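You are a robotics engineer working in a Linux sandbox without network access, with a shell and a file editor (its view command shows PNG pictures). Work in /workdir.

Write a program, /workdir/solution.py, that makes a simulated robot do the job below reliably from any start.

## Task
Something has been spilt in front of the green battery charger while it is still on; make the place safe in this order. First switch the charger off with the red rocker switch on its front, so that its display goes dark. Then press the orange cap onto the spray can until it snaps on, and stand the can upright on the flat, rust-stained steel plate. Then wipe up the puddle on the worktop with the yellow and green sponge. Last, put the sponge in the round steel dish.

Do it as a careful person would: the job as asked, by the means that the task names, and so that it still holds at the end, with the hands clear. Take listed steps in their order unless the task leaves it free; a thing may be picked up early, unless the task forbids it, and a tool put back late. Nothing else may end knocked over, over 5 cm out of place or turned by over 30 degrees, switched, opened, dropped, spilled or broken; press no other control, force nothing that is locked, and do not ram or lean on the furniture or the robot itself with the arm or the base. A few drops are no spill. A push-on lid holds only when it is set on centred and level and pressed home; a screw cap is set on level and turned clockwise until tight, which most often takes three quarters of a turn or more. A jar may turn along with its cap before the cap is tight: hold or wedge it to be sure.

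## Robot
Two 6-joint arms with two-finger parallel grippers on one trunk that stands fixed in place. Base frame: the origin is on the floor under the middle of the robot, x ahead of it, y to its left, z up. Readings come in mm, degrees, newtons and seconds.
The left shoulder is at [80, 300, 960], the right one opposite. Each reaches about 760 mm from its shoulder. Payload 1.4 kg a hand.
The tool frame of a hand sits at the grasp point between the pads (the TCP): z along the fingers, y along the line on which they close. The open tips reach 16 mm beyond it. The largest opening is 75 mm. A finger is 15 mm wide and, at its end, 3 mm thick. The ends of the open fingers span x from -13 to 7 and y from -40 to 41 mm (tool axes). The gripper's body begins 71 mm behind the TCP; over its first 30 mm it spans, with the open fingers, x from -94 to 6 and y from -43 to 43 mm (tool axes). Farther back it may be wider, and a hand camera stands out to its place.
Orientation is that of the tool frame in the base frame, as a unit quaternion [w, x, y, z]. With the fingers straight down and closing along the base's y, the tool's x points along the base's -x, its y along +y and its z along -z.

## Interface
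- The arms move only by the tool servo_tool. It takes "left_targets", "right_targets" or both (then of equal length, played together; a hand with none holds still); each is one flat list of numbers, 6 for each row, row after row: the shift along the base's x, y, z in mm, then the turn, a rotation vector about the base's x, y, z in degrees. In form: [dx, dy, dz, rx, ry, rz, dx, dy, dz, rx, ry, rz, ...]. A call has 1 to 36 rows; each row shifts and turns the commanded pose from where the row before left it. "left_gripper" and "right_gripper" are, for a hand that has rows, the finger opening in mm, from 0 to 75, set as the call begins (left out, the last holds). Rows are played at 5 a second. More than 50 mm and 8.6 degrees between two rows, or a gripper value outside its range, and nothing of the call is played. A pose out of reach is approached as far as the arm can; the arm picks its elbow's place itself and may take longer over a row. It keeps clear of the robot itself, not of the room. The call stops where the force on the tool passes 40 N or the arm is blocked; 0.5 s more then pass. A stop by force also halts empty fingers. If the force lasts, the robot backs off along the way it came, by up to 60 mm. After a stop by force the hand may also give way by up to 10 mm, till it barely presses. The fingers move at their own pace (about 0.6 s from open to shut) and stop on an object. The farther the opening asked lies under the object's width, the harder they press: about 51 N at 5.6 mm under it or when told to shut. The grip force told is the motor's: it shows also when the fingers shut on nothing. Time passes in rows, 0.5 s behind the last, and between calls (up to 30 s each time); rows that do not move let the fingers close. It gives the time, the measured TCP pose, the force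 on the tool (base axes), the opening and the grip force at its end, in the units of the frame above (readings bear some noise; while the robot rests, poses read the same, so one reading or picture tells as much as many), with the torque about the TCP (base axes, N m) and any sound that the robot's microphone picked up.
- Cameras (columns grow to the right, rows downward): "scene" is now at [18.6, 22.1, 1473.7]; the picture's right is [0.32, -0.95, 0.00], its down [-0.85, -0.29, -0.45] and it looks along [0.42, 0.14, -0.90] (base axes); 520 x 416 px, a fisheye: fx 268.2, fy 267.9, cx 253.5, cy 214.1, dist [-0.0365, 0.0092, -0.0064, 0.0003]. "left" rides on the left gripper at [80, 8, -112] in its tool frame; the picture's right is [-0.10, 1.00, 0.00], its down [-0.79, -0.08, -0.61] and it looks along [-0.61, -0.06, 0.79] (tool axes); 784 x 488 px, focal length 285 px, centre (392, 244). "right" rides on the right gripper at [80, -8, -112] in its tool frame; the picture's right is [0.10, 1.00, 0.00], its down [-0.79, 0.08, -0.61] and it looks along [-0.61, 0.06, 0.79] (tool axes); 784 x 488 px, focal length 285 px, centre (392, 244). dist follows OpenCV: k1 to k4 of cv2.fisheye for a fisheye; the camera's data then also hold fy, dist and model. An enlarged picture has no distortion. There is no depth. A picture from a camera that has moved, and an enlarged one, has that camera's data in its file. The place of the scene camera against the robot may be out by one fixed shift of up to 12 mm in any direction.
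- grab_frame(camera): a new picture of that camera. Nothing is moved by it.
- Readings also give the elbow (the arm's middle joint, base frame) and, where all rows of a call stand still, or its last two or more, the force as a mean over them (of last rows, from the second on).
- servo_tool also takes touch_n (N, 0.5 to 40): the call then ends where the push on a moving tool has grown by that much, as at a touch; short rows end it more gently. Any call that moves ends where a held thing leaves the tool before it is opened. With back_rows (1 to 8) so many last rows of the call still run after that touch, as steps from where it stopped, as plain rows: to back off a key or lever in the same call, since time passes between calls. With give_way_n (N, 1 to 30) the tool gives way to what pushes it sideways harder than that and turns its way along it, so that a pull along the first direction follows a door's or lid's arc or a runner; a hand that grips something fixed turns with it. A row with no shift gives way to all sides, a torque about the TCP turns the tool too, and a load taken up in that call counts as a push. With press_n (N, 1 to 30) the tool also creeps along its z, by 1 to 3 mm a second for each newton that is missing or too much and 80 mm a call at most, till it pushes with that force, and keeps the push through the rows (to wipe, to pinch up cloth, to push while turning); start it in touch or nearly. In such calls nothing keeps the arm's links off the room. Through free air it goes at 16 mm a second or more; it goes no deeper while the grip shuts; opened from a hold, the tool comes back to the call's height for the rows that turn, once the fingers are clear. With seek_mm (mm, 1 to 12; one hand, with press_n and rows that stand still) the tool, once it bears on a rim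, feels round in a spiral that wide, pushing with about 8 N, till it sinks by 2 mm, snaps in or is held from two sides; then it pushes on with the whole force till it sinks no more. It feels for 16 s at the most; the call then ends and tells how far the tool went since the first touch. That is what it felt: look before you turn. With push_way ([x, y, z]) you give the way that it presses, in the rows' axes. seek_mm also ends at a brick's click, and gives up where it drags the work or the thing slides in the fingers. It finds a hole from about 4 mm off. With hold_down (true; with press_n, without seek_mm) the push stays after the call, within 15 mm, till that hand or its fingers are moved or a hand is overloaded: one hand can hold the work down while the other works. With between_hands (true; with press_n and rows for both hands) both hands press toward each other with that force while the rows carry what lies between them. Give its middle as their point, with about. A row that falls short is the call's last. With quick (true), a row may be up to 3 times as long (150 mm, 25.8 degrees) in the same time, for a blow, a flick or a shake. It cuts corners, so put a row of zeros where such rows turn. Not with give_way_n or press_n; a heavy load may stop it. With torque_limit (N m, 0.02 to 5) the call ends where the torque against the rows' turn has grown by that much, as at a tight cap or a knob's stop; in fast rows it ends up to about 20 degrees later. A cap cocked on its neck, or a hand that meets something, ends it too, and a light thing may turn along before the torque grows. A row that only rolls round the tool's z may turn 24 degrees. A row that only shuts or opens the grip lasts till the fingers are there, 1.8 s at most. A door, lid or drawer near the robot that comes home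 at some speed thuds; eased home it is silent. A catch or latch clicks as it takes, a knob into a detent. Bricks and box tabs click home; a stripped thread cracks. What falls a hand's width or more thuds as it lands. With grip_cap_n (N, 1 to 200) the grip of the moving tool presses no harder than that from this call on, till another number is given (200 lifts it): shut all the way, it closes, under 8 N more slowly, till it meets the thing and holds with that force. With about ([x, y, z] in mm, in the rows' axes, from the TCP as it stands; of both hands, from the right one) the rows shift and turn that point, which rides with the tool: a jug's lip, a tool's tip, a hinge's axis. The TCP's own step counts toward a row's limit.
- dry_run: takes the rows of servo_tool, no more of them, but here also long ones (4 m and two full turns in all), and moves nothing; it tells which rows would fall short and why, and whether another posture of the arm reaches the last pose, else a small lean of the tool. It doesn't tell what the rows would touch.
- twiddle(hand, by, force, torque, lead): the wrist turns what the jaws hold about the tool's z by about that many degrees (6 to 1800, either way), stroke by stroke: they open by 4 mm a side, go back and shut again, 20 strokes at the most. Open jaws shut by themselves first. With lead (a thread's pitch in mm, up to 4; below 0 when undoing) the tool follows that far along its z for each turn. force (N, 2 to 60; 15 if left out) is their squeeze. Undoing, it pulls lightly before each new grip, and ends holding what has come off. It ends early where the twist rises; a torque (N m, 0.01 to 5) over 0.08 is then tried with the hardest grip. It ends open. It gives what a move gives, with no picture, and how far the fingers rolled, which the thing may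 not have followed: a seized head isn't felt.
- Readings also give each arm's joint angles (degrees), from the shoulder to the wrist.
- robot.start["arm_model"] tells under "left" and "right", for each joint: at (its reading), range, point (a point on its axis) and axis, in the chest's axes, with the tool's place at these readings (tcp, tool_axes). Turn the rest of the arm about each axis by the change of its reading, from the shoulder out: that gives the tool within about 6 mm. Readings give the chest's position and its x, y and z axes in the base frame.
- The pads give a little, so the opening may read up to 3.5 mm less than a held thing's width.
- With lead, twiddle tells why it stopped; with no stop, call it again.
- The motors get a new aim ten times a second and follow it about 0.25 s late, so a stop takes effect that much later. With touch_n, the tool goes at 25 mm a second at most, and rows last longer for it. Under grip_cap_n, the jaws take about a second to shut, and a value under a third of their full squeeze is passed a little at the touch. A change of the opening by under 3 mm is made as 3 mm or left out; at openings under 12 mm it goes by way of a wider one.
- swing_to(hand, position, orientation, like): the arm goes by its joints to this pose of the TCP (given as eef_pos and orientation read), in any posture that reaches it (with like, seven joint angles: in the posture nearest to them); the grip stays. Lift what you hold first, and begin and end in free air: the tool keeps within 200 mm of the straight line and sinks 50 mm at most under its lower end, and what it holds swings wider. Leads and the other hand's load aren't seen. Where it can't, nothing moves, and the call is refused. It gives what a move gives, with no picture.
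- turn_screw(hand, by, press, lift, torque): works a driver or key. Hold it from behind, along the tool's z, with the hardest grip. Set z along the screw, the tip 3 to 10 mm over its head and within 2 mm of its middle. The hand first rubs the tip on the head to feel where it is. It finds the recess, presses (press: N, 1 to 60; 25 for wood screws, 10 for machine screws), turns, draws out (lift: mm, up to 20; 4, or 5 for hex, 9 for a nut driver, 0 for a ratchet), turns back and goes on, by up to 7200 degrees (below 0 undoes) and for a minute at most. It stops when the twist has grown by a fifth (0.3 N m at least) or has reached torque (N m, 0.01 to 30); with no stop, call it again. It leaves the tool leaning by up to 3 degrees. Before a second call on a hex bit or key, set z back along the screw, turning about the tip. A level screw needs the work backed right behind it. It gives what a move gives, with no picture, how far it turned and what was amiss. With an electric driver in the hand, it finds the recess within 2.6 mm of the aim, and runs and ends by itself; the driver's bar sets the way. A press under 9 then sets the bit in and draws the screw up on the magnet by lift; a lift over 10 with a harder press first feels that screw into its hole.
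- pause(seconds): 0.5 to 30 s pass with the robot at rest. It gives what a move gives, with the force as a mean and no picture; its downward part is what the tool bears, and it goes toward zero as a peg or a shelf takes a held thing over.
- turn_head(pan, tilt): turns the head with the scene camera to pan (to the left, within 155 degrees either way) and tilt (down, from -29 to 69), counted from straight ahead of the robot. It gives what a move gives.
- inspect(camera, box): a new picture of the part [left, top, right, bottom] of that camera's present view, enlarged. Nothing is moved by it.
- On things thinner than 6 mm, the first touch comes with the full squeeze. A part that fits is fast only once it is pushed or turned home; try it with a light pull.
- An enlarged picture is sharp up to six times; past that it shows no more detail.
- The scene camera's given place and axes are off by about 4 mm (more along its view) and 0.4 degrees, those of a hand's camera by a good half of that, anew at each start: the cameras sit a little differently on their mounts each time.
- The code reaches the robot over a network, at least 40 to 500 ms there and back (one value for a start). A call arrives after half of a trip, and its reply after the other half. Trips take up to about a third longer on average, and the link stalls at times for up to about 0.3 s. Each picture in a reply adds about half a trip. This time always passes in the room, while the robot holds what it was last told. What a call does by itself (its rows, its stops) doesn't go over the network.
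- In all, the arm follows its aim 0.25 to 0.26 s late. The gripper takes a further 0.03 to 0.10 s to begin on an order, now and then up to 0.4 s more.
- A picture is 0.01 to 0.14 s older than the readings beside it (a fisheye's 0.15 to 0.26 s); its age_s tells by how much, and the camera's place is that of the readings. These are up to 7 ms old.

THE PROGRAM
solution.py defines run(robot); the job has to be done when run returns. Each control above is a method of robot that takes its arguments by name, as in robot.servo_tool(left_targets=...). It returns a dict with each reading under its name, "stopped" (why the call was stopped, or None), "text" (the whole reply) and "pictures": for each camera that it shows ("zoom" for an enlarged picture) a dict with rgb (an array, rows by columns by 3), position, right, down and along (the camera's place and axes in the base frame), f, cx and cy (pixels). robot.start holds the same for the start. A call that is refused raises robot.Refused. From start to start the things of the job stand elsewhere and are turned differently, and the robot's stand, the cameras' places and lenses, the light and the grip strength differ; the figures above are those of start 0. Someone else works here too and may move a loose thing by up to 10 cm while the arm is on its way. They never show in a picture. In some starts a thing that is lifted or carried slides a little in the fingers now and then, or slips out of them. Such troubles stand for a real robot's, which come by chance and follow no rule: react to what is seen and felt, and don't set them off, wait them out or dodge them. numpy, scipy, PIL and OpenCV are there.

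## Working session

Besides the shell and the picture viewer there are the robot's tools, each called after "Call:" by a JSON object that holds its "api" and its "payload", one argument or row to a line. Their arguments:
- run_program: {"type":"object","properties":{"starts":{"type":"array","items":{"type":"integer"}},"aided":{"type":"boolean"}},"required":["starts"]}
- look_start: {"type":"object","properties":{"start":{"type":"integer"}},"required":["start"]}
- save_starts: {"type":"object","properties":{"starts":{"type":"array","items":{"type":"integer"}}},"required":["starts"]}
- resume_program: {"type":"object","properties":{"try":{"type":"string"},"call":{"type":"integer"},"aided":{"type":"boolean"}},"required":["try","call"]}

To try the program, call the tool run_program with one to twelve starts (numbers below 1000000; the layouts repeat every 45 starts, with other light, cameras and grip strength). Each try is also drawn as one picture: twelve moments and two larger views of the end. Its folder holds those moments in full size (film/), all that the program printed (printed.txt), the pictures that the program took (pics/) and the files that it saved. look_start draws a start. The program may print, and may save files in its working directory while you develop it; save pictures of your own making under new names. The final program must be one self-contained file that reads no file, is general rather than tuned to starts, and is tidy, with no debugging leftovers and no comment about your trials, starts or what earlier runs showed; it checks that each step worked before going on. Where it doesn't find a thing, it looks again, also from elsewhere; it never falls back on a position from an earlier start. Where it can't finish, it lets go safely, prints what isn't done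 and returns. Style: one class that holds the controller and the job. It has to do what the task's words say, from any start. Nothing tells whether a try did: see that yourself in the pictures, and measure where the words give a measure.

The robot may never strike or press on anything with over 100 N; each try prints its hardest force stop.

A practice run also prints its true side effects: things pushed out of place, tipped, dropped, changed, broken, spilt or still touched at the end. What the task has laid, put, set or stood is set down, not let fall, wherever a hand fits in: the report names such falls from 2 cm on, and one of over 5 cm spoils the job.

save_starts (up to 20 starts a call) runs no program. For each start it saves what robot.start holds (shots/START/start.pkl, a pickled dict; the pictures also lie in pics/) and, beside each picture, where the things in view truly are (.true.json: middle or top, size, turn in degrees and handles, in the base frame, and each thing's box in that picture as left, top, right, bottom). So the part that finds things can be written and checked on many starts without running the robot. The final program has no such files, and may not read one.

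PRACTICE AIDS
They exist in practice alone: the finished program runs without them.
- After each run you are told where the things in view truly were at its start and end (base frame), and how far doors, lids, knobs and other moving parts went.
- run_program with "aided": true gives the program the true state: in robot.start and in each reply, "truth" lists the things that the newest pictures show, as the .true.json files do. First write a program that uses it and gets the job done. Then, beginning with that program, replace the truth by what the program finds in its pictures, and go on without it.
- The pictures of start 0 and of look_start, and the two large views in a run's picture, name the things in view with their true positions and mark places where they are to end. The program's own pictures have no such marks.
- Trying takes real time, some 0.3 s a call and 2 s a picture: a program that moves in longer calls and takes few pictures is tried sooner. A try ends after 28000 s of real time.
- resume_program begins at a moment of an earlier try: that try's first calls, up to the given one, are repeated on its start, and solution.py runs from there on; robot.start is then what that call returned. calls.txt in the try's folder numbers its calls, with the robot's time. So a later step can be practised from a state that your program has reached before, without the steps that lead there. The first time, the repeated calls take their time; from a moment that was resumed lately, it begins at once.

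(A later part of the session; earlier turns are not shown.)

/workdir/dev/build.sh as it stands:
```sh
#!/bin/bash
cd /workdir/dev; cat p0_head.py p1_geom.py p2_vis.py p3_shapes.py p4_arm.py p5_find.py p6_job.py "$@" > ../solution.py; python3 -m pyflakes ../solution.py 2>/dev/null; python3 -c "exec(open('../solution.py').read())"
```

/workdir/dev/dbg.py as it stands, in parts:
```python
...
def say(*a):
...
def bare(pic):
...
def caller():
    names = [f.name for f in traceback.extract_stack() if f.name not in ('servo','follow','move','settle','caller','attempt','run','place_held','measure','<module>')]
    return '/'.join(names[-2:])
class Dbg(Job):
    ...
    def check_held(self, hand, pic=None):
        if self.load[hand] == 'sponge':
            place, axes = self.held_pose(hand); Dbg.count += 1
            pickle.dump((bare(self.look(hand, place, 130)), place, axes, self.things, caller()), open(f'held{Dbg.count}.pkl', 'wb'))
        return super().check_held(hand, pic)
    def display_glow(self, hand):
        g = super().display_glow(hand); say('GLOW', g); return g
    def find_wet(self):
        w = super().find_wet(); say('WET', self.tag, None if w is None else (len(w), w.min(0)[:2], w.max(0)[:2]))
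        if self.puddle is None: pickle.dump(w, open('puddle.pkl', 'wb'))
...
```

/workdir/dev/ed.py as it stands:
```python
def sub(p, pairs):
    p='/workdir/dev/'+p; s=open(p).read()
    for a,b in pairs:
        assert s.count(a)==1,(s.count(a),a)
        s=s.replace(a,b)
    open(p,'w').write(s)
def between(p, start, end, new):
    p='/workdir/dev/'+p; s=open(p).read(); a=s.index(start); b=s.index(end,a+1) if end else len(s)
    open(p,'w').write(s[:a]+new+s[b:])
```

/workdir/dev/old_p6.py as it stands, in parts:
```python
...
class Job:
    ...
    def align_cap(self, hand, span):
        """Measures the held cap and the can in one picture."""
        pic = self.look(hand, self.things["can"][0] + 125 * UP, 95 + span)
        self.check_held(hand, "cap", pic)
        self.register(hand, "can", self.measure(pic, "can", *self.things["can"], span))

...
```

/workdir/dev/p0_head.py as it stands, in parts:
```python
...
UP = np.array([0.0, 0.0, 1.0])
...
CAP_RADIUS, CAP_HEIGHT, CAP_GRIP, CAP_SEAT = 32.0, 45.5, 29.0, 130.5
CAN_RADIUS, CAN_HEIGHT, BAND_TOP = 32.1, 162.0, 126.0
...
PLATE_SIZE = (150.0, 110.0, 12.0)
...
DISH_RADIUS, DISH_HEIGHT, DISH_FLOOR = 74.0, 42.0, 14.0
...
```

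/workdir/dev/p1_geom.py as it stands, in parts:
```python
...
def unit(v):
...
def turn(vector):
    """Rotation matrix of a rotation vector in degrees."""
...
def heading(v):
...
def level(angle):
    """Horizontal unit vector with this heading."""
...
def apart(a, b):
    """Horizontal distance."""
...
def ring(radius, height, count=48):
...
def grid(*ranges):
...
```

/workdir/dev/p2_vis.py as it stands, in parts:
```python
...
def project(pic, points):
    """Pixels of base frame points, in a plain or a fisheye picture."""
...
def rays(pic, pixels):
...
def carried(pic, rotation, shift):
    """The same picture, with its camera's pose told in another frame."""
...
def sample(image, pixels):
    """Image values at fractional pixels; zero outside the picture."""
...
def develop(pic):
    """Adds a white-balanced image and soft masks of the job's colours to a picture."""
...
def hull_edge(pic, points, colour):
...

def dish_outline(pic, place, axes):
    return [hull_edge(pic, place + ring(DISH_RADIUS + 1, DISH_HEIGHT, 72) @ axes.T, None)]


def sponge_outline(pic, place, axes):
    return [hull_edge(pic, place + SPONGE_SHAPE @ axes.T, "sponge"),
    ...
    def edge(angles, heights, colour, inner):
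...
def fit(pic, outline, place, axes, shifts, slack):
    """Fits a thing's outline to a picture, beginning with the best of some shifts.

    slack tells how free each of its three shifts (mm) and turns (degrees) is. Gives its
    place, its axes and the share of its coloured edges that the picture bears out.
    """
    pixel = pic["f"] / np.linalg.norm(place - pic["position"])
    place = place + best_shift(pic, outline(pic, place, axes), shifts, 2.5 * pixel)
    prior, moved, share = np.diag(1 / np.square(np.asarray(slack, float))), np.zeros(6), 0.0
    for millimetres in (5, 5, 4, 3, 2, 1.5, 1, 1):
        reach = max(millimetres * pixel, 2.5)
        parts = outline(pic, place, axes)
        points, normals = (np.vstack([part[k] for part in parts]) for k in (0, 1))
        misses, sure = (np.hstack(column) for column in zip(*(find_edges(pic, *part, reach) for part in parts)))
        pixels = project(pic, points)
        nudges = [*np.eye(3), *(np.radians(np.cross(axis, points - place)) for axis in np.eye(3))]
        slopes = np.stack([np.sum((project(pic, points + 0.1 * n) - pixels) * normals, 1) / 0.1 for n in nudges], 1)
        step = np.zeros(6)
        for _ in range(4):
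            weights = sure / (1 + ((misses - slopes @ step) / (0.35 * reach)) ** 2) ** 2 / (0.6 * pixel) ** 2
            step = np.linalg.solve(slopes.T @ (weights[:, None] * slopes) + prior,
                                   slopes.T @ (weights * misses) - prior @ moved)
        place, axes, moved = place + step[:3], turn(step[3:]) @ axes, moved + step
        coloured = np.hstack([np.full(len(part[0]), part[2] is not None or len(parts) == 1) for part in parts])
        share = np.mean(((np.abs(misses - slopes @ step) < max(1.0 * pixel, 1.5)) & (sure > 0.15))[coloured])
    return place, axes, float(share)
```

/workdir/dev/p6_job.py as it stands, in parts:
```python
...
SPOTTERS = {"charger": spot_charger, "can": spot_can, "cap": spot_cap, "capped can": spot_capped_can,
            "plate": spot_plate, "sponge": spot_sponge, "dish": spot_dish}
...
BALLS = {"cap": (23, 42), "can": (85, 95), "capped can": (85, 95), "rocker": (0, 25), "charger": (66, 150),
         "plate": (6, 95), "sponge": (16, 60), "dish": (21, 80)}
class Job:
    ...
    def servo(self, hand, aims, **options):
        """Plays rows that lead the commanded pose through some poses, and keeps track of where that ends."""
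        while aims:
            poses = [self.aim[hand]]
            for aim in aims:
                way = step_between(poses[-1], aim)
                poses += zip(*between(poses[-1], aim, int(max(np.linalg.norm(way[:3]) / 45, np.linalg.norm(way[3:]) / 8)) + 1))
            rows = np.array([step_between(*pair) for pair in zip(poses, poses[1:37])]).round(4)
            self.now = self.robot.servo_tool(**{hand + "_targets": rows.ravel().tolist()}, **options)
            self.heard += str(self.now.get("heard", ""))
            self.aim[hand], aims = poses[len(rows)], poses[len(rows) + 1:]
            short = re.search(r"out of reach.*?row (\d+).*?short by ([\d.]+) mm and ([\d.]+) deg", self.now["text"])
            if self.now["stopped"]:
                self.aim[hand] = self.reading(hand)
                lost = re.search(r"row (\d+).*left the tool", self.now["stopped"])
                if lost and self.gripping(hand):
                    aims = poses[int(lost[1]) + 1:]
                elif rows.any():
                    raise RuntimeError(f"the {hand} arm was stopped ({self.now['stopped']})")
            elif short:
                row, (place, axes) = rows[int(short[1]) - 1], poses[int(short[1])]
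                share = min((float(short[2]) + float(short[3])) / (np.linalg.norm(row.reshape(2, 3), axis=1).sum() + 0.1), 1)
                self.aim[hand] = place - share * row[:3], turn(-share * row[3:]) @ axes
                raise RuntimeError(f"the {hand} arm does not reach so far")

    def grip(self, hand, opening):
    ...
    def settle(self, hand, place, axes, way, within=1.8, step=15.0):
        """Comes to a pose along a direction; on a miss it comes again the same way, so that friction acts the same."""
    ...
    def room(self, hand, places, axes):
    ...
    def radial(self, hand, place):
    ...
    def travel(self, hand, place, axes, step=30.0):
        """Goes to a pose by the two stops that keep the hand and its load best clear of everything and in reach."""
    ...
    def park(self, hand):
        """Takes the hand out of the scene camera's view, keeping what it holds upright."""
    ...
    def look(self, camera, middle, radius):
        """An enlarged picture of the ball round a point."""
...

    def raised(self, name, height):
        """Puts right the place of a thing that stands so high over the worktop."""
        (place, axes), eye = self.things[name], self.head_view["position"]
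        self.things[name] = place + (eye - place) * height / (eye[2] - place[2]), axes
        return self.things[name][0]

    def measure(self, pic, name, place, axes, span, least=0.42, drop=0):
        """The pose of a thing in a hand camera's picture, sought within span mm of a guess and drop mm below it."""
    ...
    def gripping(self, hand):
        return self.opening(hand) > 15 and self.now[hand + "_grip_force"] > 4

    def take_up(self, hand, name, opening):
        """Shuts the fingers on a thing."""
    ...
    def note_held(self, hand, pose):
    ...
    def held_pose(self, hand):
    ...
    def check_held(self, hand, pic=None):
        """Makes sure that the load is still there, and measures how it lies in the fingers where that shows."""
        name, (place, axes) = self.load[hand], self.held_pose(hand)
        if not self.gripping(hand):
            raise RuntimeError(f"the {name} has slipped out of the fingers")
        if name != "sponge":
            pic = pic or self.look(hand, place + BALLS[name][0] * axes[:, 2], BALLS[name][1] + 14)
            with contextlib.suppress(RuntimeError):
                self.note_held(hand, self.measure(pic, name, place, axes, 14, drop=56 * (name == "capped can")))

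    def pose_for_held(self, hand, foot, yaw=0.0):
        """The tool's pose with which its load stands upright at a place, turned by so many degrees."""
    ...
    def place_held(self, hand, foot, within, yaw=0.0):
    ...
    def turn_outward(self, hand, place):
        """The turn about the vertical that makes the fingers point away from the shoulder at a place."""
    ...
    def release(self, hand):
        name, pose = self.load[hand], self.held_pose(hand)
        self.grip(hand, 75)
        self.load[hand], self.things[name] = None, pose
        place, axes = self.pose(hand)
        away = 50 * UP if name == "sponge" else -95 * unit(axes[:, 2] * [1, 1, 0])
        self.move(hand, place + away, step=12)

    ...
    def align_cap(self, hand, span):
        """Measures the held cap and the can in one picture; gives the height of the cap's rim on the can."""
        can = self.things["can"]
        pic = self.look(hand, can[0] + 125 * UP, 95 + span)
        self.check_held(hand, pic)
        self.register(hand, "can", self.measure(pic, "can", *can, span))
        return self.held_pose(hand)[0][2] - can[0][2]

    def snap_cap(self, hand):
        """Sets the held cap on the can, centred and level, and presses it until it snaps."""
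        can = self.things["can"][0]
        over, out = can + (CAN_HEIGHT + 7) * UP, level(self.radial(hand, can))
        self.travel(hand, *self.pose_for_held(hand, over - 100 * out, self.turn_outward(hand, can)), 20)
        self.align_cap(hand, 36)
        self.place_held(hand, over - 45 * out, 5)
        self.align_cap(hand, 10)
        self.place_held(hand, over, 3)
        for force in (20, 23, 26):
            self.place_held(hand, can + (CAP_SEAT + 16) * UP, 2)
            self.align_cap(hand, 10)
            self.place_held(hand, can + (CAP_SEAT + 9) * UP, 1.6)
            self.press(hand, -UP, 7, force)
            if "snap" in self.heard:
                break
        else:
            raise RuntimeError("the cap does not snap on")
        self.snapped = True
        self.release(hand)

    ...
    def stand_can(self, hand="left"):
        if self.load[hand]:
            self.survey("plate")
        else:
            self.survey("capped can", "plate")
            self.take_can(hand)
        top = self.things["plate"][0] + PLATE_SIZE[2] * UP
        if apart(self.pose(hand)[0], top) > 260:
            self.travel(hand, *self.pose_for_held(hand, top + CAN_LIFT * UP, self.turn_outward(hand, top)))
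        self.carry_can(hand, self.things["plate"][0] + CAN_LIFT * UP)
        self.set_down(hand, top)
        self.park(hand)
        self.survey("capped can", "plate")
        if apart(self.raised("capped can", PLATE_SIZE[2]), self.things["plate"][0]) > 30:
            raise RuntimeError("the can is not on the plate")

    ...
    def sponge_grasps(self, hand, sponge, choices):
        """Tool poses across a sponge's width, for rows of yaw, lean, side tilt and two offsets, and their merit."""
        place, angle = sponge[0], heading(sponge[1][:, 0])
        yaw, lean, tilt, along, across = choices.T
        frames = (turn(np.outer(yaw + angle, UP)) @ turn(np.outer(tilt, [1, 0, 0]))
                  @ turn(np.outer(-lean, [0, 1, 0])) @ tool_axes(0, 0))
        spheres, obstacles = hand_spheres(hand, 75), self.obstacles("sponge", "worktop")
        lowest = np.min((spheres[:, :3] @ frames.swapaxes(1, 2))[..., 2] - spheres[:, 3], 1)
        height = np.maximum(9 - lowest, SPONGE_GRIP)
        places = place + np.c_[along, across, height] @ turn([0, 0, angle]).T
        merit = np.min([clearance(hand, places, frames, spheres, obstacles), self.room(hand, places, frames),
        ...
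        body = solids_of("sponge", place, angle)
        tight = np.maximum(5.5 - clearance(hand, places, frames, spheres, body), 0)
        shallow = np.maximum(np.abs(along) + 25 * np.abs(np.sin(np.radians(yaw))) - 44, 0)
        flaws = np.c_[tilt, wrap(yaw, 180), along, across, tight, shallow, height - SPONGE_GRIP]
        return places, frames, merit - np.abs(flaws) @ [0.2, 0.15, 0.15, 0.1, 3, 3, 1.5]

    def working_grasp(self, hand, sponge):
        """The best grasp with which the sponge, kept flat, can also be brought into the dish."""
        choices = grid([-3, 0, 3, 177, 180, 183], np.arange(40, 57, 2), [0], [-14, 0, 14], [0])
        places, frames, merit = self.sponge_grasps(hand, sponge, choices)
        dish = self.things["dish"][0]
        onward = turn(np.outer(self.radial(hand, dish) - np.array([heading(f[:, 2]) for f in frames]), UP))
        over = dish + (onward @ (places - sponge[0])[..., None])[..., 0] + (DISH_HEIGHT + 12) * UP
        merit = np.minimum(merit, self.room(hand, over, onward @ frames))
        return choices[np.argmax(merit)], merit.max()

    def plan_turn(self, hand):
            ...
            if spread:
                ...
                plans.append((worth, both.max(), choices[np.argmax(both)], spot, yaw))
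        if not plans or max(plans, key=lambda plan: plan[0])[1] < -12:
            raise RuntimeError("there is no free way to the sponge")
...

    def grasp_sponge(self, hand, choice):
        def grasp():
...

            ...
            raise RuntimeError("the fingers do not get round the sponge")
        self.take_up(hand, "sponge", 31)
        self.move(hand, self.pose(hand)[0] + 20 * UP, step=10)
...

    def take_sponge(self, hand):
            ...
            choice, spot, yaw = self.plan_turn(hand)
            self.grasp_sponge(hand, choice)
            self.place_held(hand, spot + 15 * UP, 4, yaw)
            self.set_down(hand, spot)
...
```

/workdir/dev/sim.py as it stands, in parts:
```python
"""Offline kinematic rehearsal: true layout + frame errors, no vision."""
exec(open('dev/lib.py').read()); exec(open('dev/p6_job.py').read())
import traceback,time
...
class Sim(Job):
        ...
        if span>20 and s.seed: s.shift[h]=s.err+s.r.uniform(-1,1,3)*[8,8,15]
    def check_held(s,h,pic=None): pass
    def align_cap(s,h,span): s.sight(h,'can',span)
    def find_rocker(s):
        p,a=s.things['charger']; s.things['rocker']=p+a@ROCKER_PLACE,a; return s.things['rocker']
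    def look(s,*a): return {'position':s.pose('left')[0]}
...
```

View /workdir/v/m1.png

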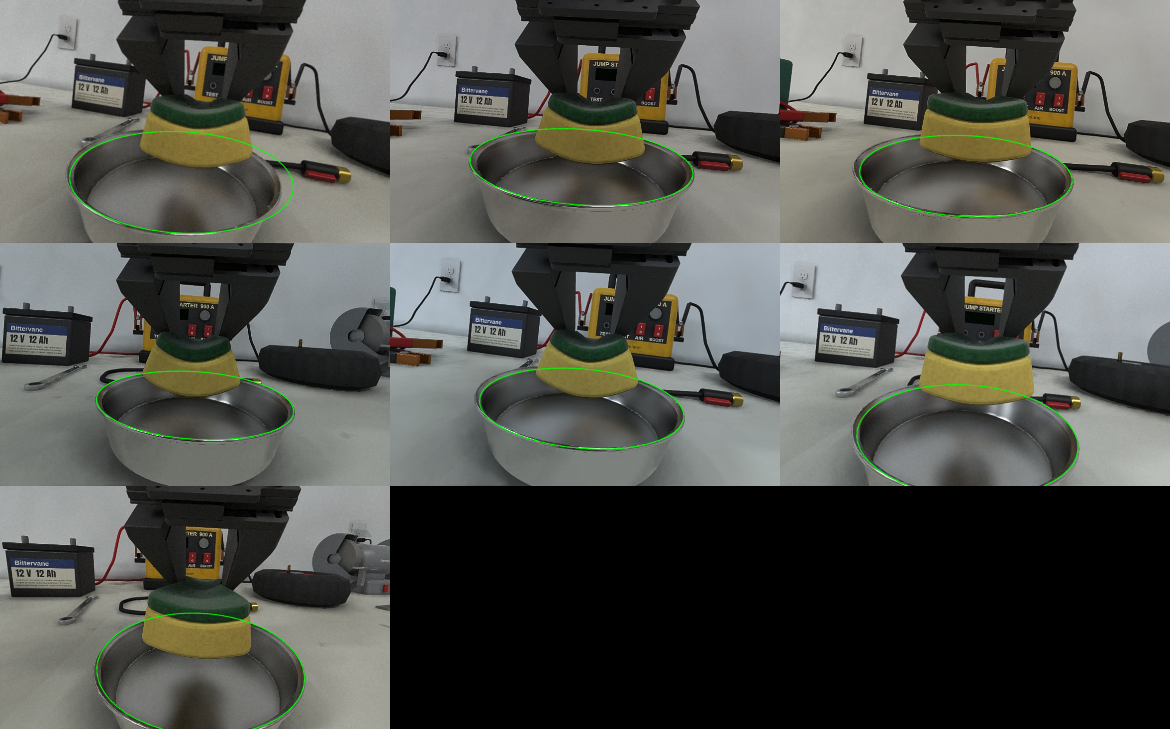

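```bash
cd /workdir; cat > dev/an22.py <<'E'
exec(open('dev/lib.py').read())
import time
def locate_dish(pic, near, R, sig, thr):
    shade = cv2.GaussianBlur(np.log(pic["value"] + 0.05), (0, 0), sig)
    slope = cv2.Sobel(shade, cv2.CV_32F, 1, 0) + 1j * cv2.Sobel(shade, cv2.CV_32F, 0, 1)
    edges = slope ** 2 / np.maximum(np.abs(slope), 1e-6) / np.maximum(np.abs(slope), thr) * (1 - pic["sponge"])
    steps = np.arange(-100, 101, 2.0)
    places = near + grid(steps, steps, [-5, -2.5, 0, 2.5, 5])
    pixels = project(pic, places[:, None] + ring(R, DISH_HEIGHT, 36))
    chords = (np.roll(pixels, 1, 1) - np.roll(pixels, -1, 1)) @ [1, 1j]
    found = sample(np.float32(np.dstack([edges.real, edges.imag])), pixels) @ [1, 1j]
    votes = -np.mean((found * np.conj(chords / np.abs(chords)) ** 2).real, 1)
    b=np.argmax(votes); far=np.linalg.norm((places-places[b])[:,:2],axis=1)>20
    return places[b], votes[b], votes[far].max()
for f in sorted(sum((glob.glob(f'runs/{k}_start*/held*.pkl') for k in sys.argv[1:]),[])):
    pic,place,axes,things,c=pickle.load(open(f,'rb'))
    if 'stow' not in c: continue
    pic=develop(pic); out=[]
    for R,sig,thr in ((73,2,.3),(75,2,.3),(73,3,.2),(73,1,.4)):
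        t=time.time(); p,v,w=locate_dish(pic,things['dish'][0],R,sig,thr)
        out.append(f'{(p-things["dish"][0]).round().astype(int)} {v:.2f}/{w:.2f}')
    print(f[9:17],*out,round(time.time()-t,1))
E
python3 dev/an22.py 031
```

```text
start12/ [ 90 -86  -5] 0.36/0.34 [ 86 -82  -5] 0.35/0.34 [ 64 -72   0] 0.38/0.37 [ 88 -86  -5] 0.34/0.33 0.2
start17/ [-6  0  2] 0.52/0.34 [ 0  2 -2] 0.57/0.35 [-2  2 -2] 0.53/0.37 [-8  0  2] 0.52/0.33 0.2
start23/ [-2  6  2] 0.49/0.35 [2 6 0] 0.49/0.36 [-2  6  2] 0.48/0.41 [-2  6  2] 0.45/0.35 0.2
start27/ [ 6 -2 -5] 0.65/0.40 [ 2 -2  0] 0.52/0.44 [ 6 -2 -5] 0.60/0.44 [ 6 -2 -5] 0.63/0.37 0.2
start3/h [-6  2  5] 0.53/0.42 [0 2 2] 0.51/0.43 [-6  2  5] 0.61/0.43 [  98 -100    0] 0.42/0.40 0.2
start41/ [-2  2  0] 0.46/0.32 [ 2  2 -2] 0.46/0.31 [ 0  0 -2] 0.47/0.35 [-2  2  0] 0.45/0.31 0.2
start51/ [-4 -2  2] 0.43/0.27 [ 0 -4  0] 0.50/0.27 [-4 -2  2] 0.51/0.29 [-2 -2 -2] 0.43/0.28 0.2
```

```bash
cd /workdir; python3 - <<'E'
exec(open('dev/ed.py').read())
sub('p2_vis.py',[('''def dish_outline(pic, place, axes):
    return [hull_edge(pic, place + ring(DISH_RADIUS + 1, DISH_HEIGHT, 72) @ axes.T, None)]


''',''),(' or len(parts) == 1','')])
sub('p6_job.py',[
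('''                raise RuntimeError(f"the {hand} arm does not reach so far")''',
'''                aims = poses[int(short[1]) + 1:]
                if float(short[2]) + float(short[3]) > 10:
                    raise RuntimeError(f"the {hand} arm does not reach so far")'''),
('''    def raised(self''','''    def recheck(self, name):
        """Notes a thing's new place if the scene camera shows past the arm that it has been moved."""
        seen = SPOTTERS[name](self.look("scene", self.things[name][0], 260))
        if seen and seen[2] > 0.6 and apart(seen[0], self.things[name][0]) > 15:
            self.things[name] = seen[:2]

    def raised(self'''),
('self.now[hand + "_grip_force"] > 4','self.now[hand + "_grip_force"] > 2'),
('''        if name != "sponge":
            pic = pic or self.look(hand, place + BALLS[name][0] * axes[:, 2], BALLS[name][1] + 14)
            with contextlib.suppress(RuntimeError):
                self.note_held(hand, self.measure(pic, name, place, axes, 14, drop=56 * (name == "capped can")))
''','''        if name != "sponge":
            pic = pic or self.look(hand, place + BALLS[name][0] * axes[:, 2], BALLS[name][1] + 14)
            with contextlib.suppress(RuntimeError):
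                self.note_held(hand, self.measure(pic, name, place, axes, 14, drop=56 * (name == "capped can")))
'''),
('''self.measure(pic, "can", *can, span))
        return self.held_pose(hand)[0][2] - can[0][2]
''','''self.measure(pic, "can", *can, span, 0.7))

    def view_of_can(self, hand):
        """A pose short of the can from which its band shows between the held cap and the picture's edge."""
        can = self.things["can"][0]
        out = level(self.radial(hand, can))
        foot = can + CAN_HEIGHT * UP - 95 * out
        place, axes = self.pose_for_held(hand, foot, self.turn_outward(hand, can))
        view = carried(self.mount(hand), axes, place)
        way = rays(view, [view["cx"], 0]) + 1.5 * unit(foot - CAP_RADIUS * out - view["position"])
        band = can + BAND_TOP * UP - CAN_RADIUS * out - view["position"]
        return place + max(band[2] - way[2] * (band @ out) / (way @ out), -15) * UP, axes
'''),
('''"""Measures the held cap and the can in one picture; gives the height of the cap's rim on the can."""''','''"""Measures the held cap and the can in one picture."""'''),
('''        over, out = can + (CAN_HEIGHT + 7) * UP, level(self.radial(hand, can))
        self.travel(hand, *self.pose_for_held(hand, over - 100 * out, self.turn_outward(hand, can)), 20)
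        self.align_cap(hand, 36)
        self.place_held(hand, over - 45 * out, 5)
        self.align_cap(hand, 10)
        self.place_held(hand, over, 3)
''','''        self.travel(hand, *self.view_of_can(hand), 20)
        self.align_cap(hand, 36)
        self.settle(hand, *self.view_of_can(hand), np.zeros(3), 5)
        self.align_cap(hand, 20)
        self.place_held(hand, can + (CAN_HEIGHT + 8) * UP - 45 * level(self.radial(hand, can)), 5)
        self.place_held(hand, can + (CAN_HEIGHT + 8) * UP, 3)
'''),
('''        top = self.things["plate"][0] + PLATE_SIZE[2] * UP
        if apart''','''        self.recheck("plate")
        top = self.things["plate"][0] + PLATE_SIZE[2] * UP
        if apart'''),
('''        dish = self.things["dish"][0]
        self.travel(hand, *self.pose_for_held(hand, dish +''','''        self.recheck("dish")
        dish = self.things["dish"][0]
        self.travel(hand, *self.pose_for_held(hand, dish +'''),
('''        """The best grasp with which the sponge, kept flat, can also be brought into the dish."""''',
'''        """The best grasp with which the sponge, kept flat, can also be brought past the puddle and into the dish."""'''),
('''        dish = self.things["dish"][0]
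        onward = turn(np.outer(self.radial(hand, dish) - np.array([heading(f[:, 2]) for f in frames]), UP))
        over = dish + (onward @ (places - sponge[0])[..., None])[..., 0] + (DISH_HEIGHT + 12) * UP
        merit = np.minimum(merit, self.room(hand, over, onward @ frames))
''','''        puddle = self.puddle.mean(0)
        for foot in (self.things["dish"][0] + (DISH_HEIGHT + 12) * UP, puddle + 45 * level(self.radial(hand, puddle))):
            onward = turn(np.outer(self.radial(hand, foot) - np.array([heading(f[:, 2]) for f in frames]), UP))
            merit = np.minimum(merit, self.room(hand, foot + (onward @ (places - sponge[0])[..., None])[..., 0], onward @ frames))
'''),
('def grasp_sponge(self, hand, choice):','def grasp_sponge(self, hand, choice, opening):'),
('self.take_up(hand, "sponge", 31)','self.take_up(hand, "sponge", opening)'),
('''            self.grasp_sponge(hand, choice)
            self.place''','''            self.grasp_sponge(hand, choice, 44)
            self.place'''),
('''        self.grasp_sponge(hand, choice)
''','''        self.grasp_sponge(hand, choice, 33)
'''),
('- 44, 0)','- 40, 0)'),('@ [0.2, 0.15, 0.15, 0.1, 3, 3, 1.5]','@ [0.2, 0.15, 0.15, 0.1, 2.5, 3, 2]'),('[1] < -12:','[1] < -20:'),
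('''                self.grip(hand, 75)
            self.park(hand)
            self.shift[hand], self.skew[hand] = np.zeros(3), np.eye(3)
''','''                self.grip(hand, 75)
            self.park(hand)
            if not self.load[hand]:
                self.shift[hand], self.skew[hand] = np.zeros(3), np.eye(3)
'''),
])
sub('dbg.py',[('''        if self.load[hand] == 'sponge':
            place, axes = self.held_pose(hand); Dbg.count += 1
            pickle.dump((bare(self.look(hand, place, 130)), place, axes, self.things, caller()), open(f'held{Dbg.count}.pkl', 'wb'))
        return super().check_held(hand, pic)
''','''        if self.load[hand] == 'sponge':
            place, axes = self.held_pose(hand); Dbg.count += 1
            pickle.dump((bare(self.look(hand, place, 130)), place, axes, self.things, caller()), open(f'held{Dbg.count}.pkl', 'wb'))
        return super().check_held(hand, pic)
    def recheck(self, name):
        old = self.things[name][0]; super().recheck(name); s = SPOTTERS[name](self.last)
        say('RECHECK', self.tag, name, s and ((s[0] - old)[:2], round(s[2], 2)))
'''),("'place_held','measure',","'place_held','measure','check_held',")])
sub('sim.py',[("    def check_held(s,h,pic=None): pass\n","""    def check_held(s,h,pic=None): pass
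    def recheck(s,n): pass
    def mount(s,h): return dict(position=np.array([80.,8,-112]),right=np.array([-.1,1,0]),down=np.array([-.79,-.08,-.61]),along=np.array([-.61,-.06,.79]),f=285,cx=392,cy=244)
""")])
E
dev/build.sh dbg.py; export OMP_NUM_THREADS=1; python3 dev/an19.py '[3,4,6,11,17,18,22,23,27,33,35,41,43]'; time python3 dev/sim.py '[2]'
```

```text
3 1 [ 540.8 -327.7] -94 [164.7  53.1  -0.6  -2.    0.3] merit 7.7 play 0.7 gap 27 room 40 27 19 h 22 [ 566.8 -387.7] -30 23 4.2
4 1 [ 528.5 -219.6] 97 [-10.3  52.9  -0.   30.   -0.5] merit 10.8 play 3.0 gap 52 room 39 26 17 h 22 [ 531.5 -219.6] -15 22 4.2
6 1 [ 587.5 -265.9] 90 [201.2  53.1   6.  -26.1  -0.2] merit -2.6 play 1.7 gap 35 room 36 25 17 h 26 [ 580.5 -265.9] 30 23 4.6
11 1 [ 596.3 -270.3] -105 [157.6  39.9  -3.2 -30.    1.4] merit -1.2 play 2.5 gap 24 room 37 25 17 h 26 [ 602.3 -270.3] -45 22 4.3
17 1 [ 543.5 -213.6] 95 [-9.1 52.7 -0.4 34.3 -1.6] merit 11.1 play 3.8 gap 26 room 37 25 17 h 22 [ 532.5 -198.6] -15 23 3.9
18 1 [ 596.1 -248.7] -96 [32.3 54.1  5.1 22.3  1.2] merit -8.1 play -0.6 gap 27 room 38 27 19 h 25 [ 604.1 -233.7] 45 23 4.4
22 1 [ 591.1 -213.1] 111 [194.3  53.4   2.1 -32.4  -1.9] merit 5.3 play 2.5 gap 28 room 35 24 17 h 23 [ 586.1 -213.1] 15 21 4.3
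23 1 [ 520.1 -337.5] 90 [186.6  52.4   0.3 -32.8  -1.1] merit 13.1 play 4.3 gap 26 room 38 25 17 h 22 [ 527.1 -337.5] 30 23 4.5
27 1 [ 682.7 -244.1] 139 [190.3  53.   -0.   32.2   0.9] merit 12.3 play 3.7 gap 60 room 35 25 18 h 22 [ 679.7 -244.1] 15 21 4.6
33 1 [ 498.3 -328.7] 95 [181.4  34.5   1.1 -39.6   0.1] merit 9.6 play 5.4 gap 24 room 39 26 18 h 24 [ 485.3 -328.7] 15 21 4.5
35 1 [ 545.4 -131.1] 98 [ -6.1  32.3 -10.4  -5.4   1.7] merit -3.3 play 3.6 gap 27 room 39 25 17 h 31 [ 573.4 -146.1] -90 15 4.1
41 1 [ 577.6 -181.1] 94 [-17.5  52.9  -0.3  28.8  -2.4] merit 6.6 play 2.0 gap 55 room 38 27 19 h 22 [ 578.6 -181.1] -30 19 3.5
43 1 [ 542.6 -309.6] 98 [187.6  51.6   0.2   0.3  -0.1] merit 16.1 play 3.5 gap 50 room 39 26 17 h 22 [ 569.6 -309.6] 15 17 4.4
(1, 2)  room {} gap {'scrub/travel': 10} 9
(3, 2)  room {} gap {'scrub/travel': 14} 13
(7, 2)  room {'release/release': 3} gap {} 13
(20, 2)  room {} gap {'scrub/travel': 11} 9
(23, 2)  room {'cap_can/take_cap': 4} gap {'scrub/travel': 10} 14
(24, 2)  room {} gap {'scrub/travel': 10} 9
(30, 2)  room {} gap {'scrub/travel': 10} 8
(32, 2)  room {'cap_can/take_cap': 2} gap {} 9
(39, 2)  room {} gap {'scrub/travel': 11} 10
(42, 2)  room {} gap {'scrub/travel': 11} 10
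(44, 2)  room {} gap {'scrub/travel': 11} 12
real	4m12.722s
user	8m9.274s
sys	0m0.758s
```

```bash
cd /workdir && ls && wc -l dev/p*.py solution.py && cat dev/build.sh
```

```text
dev
mont.py
pics
runs
shots
solution.py
start0
tab.py
tab2.py
v
    31 dev/p0_head.py
    66 dev/p1_geom.py
   199 dev/p2_vis.py
    11 dev/p3_shapes.py
   117 dev/p4_arm.py
   132 dev/p5_find.py
   765 dev/p6_job.py
  1412 solution.py
  2733 total
#!/bin/bash
cd /workdir/dev; cat p0_head.py p1_geom.py p2_vis.py p3_shapes.py p4_arm.py p5_find.py p6_job.py "$@" > ../solution.py; python3 -m pyflakes ../solution.py 2>/dev/null; python3 -c "exec(open('../solution.py').read())"
```

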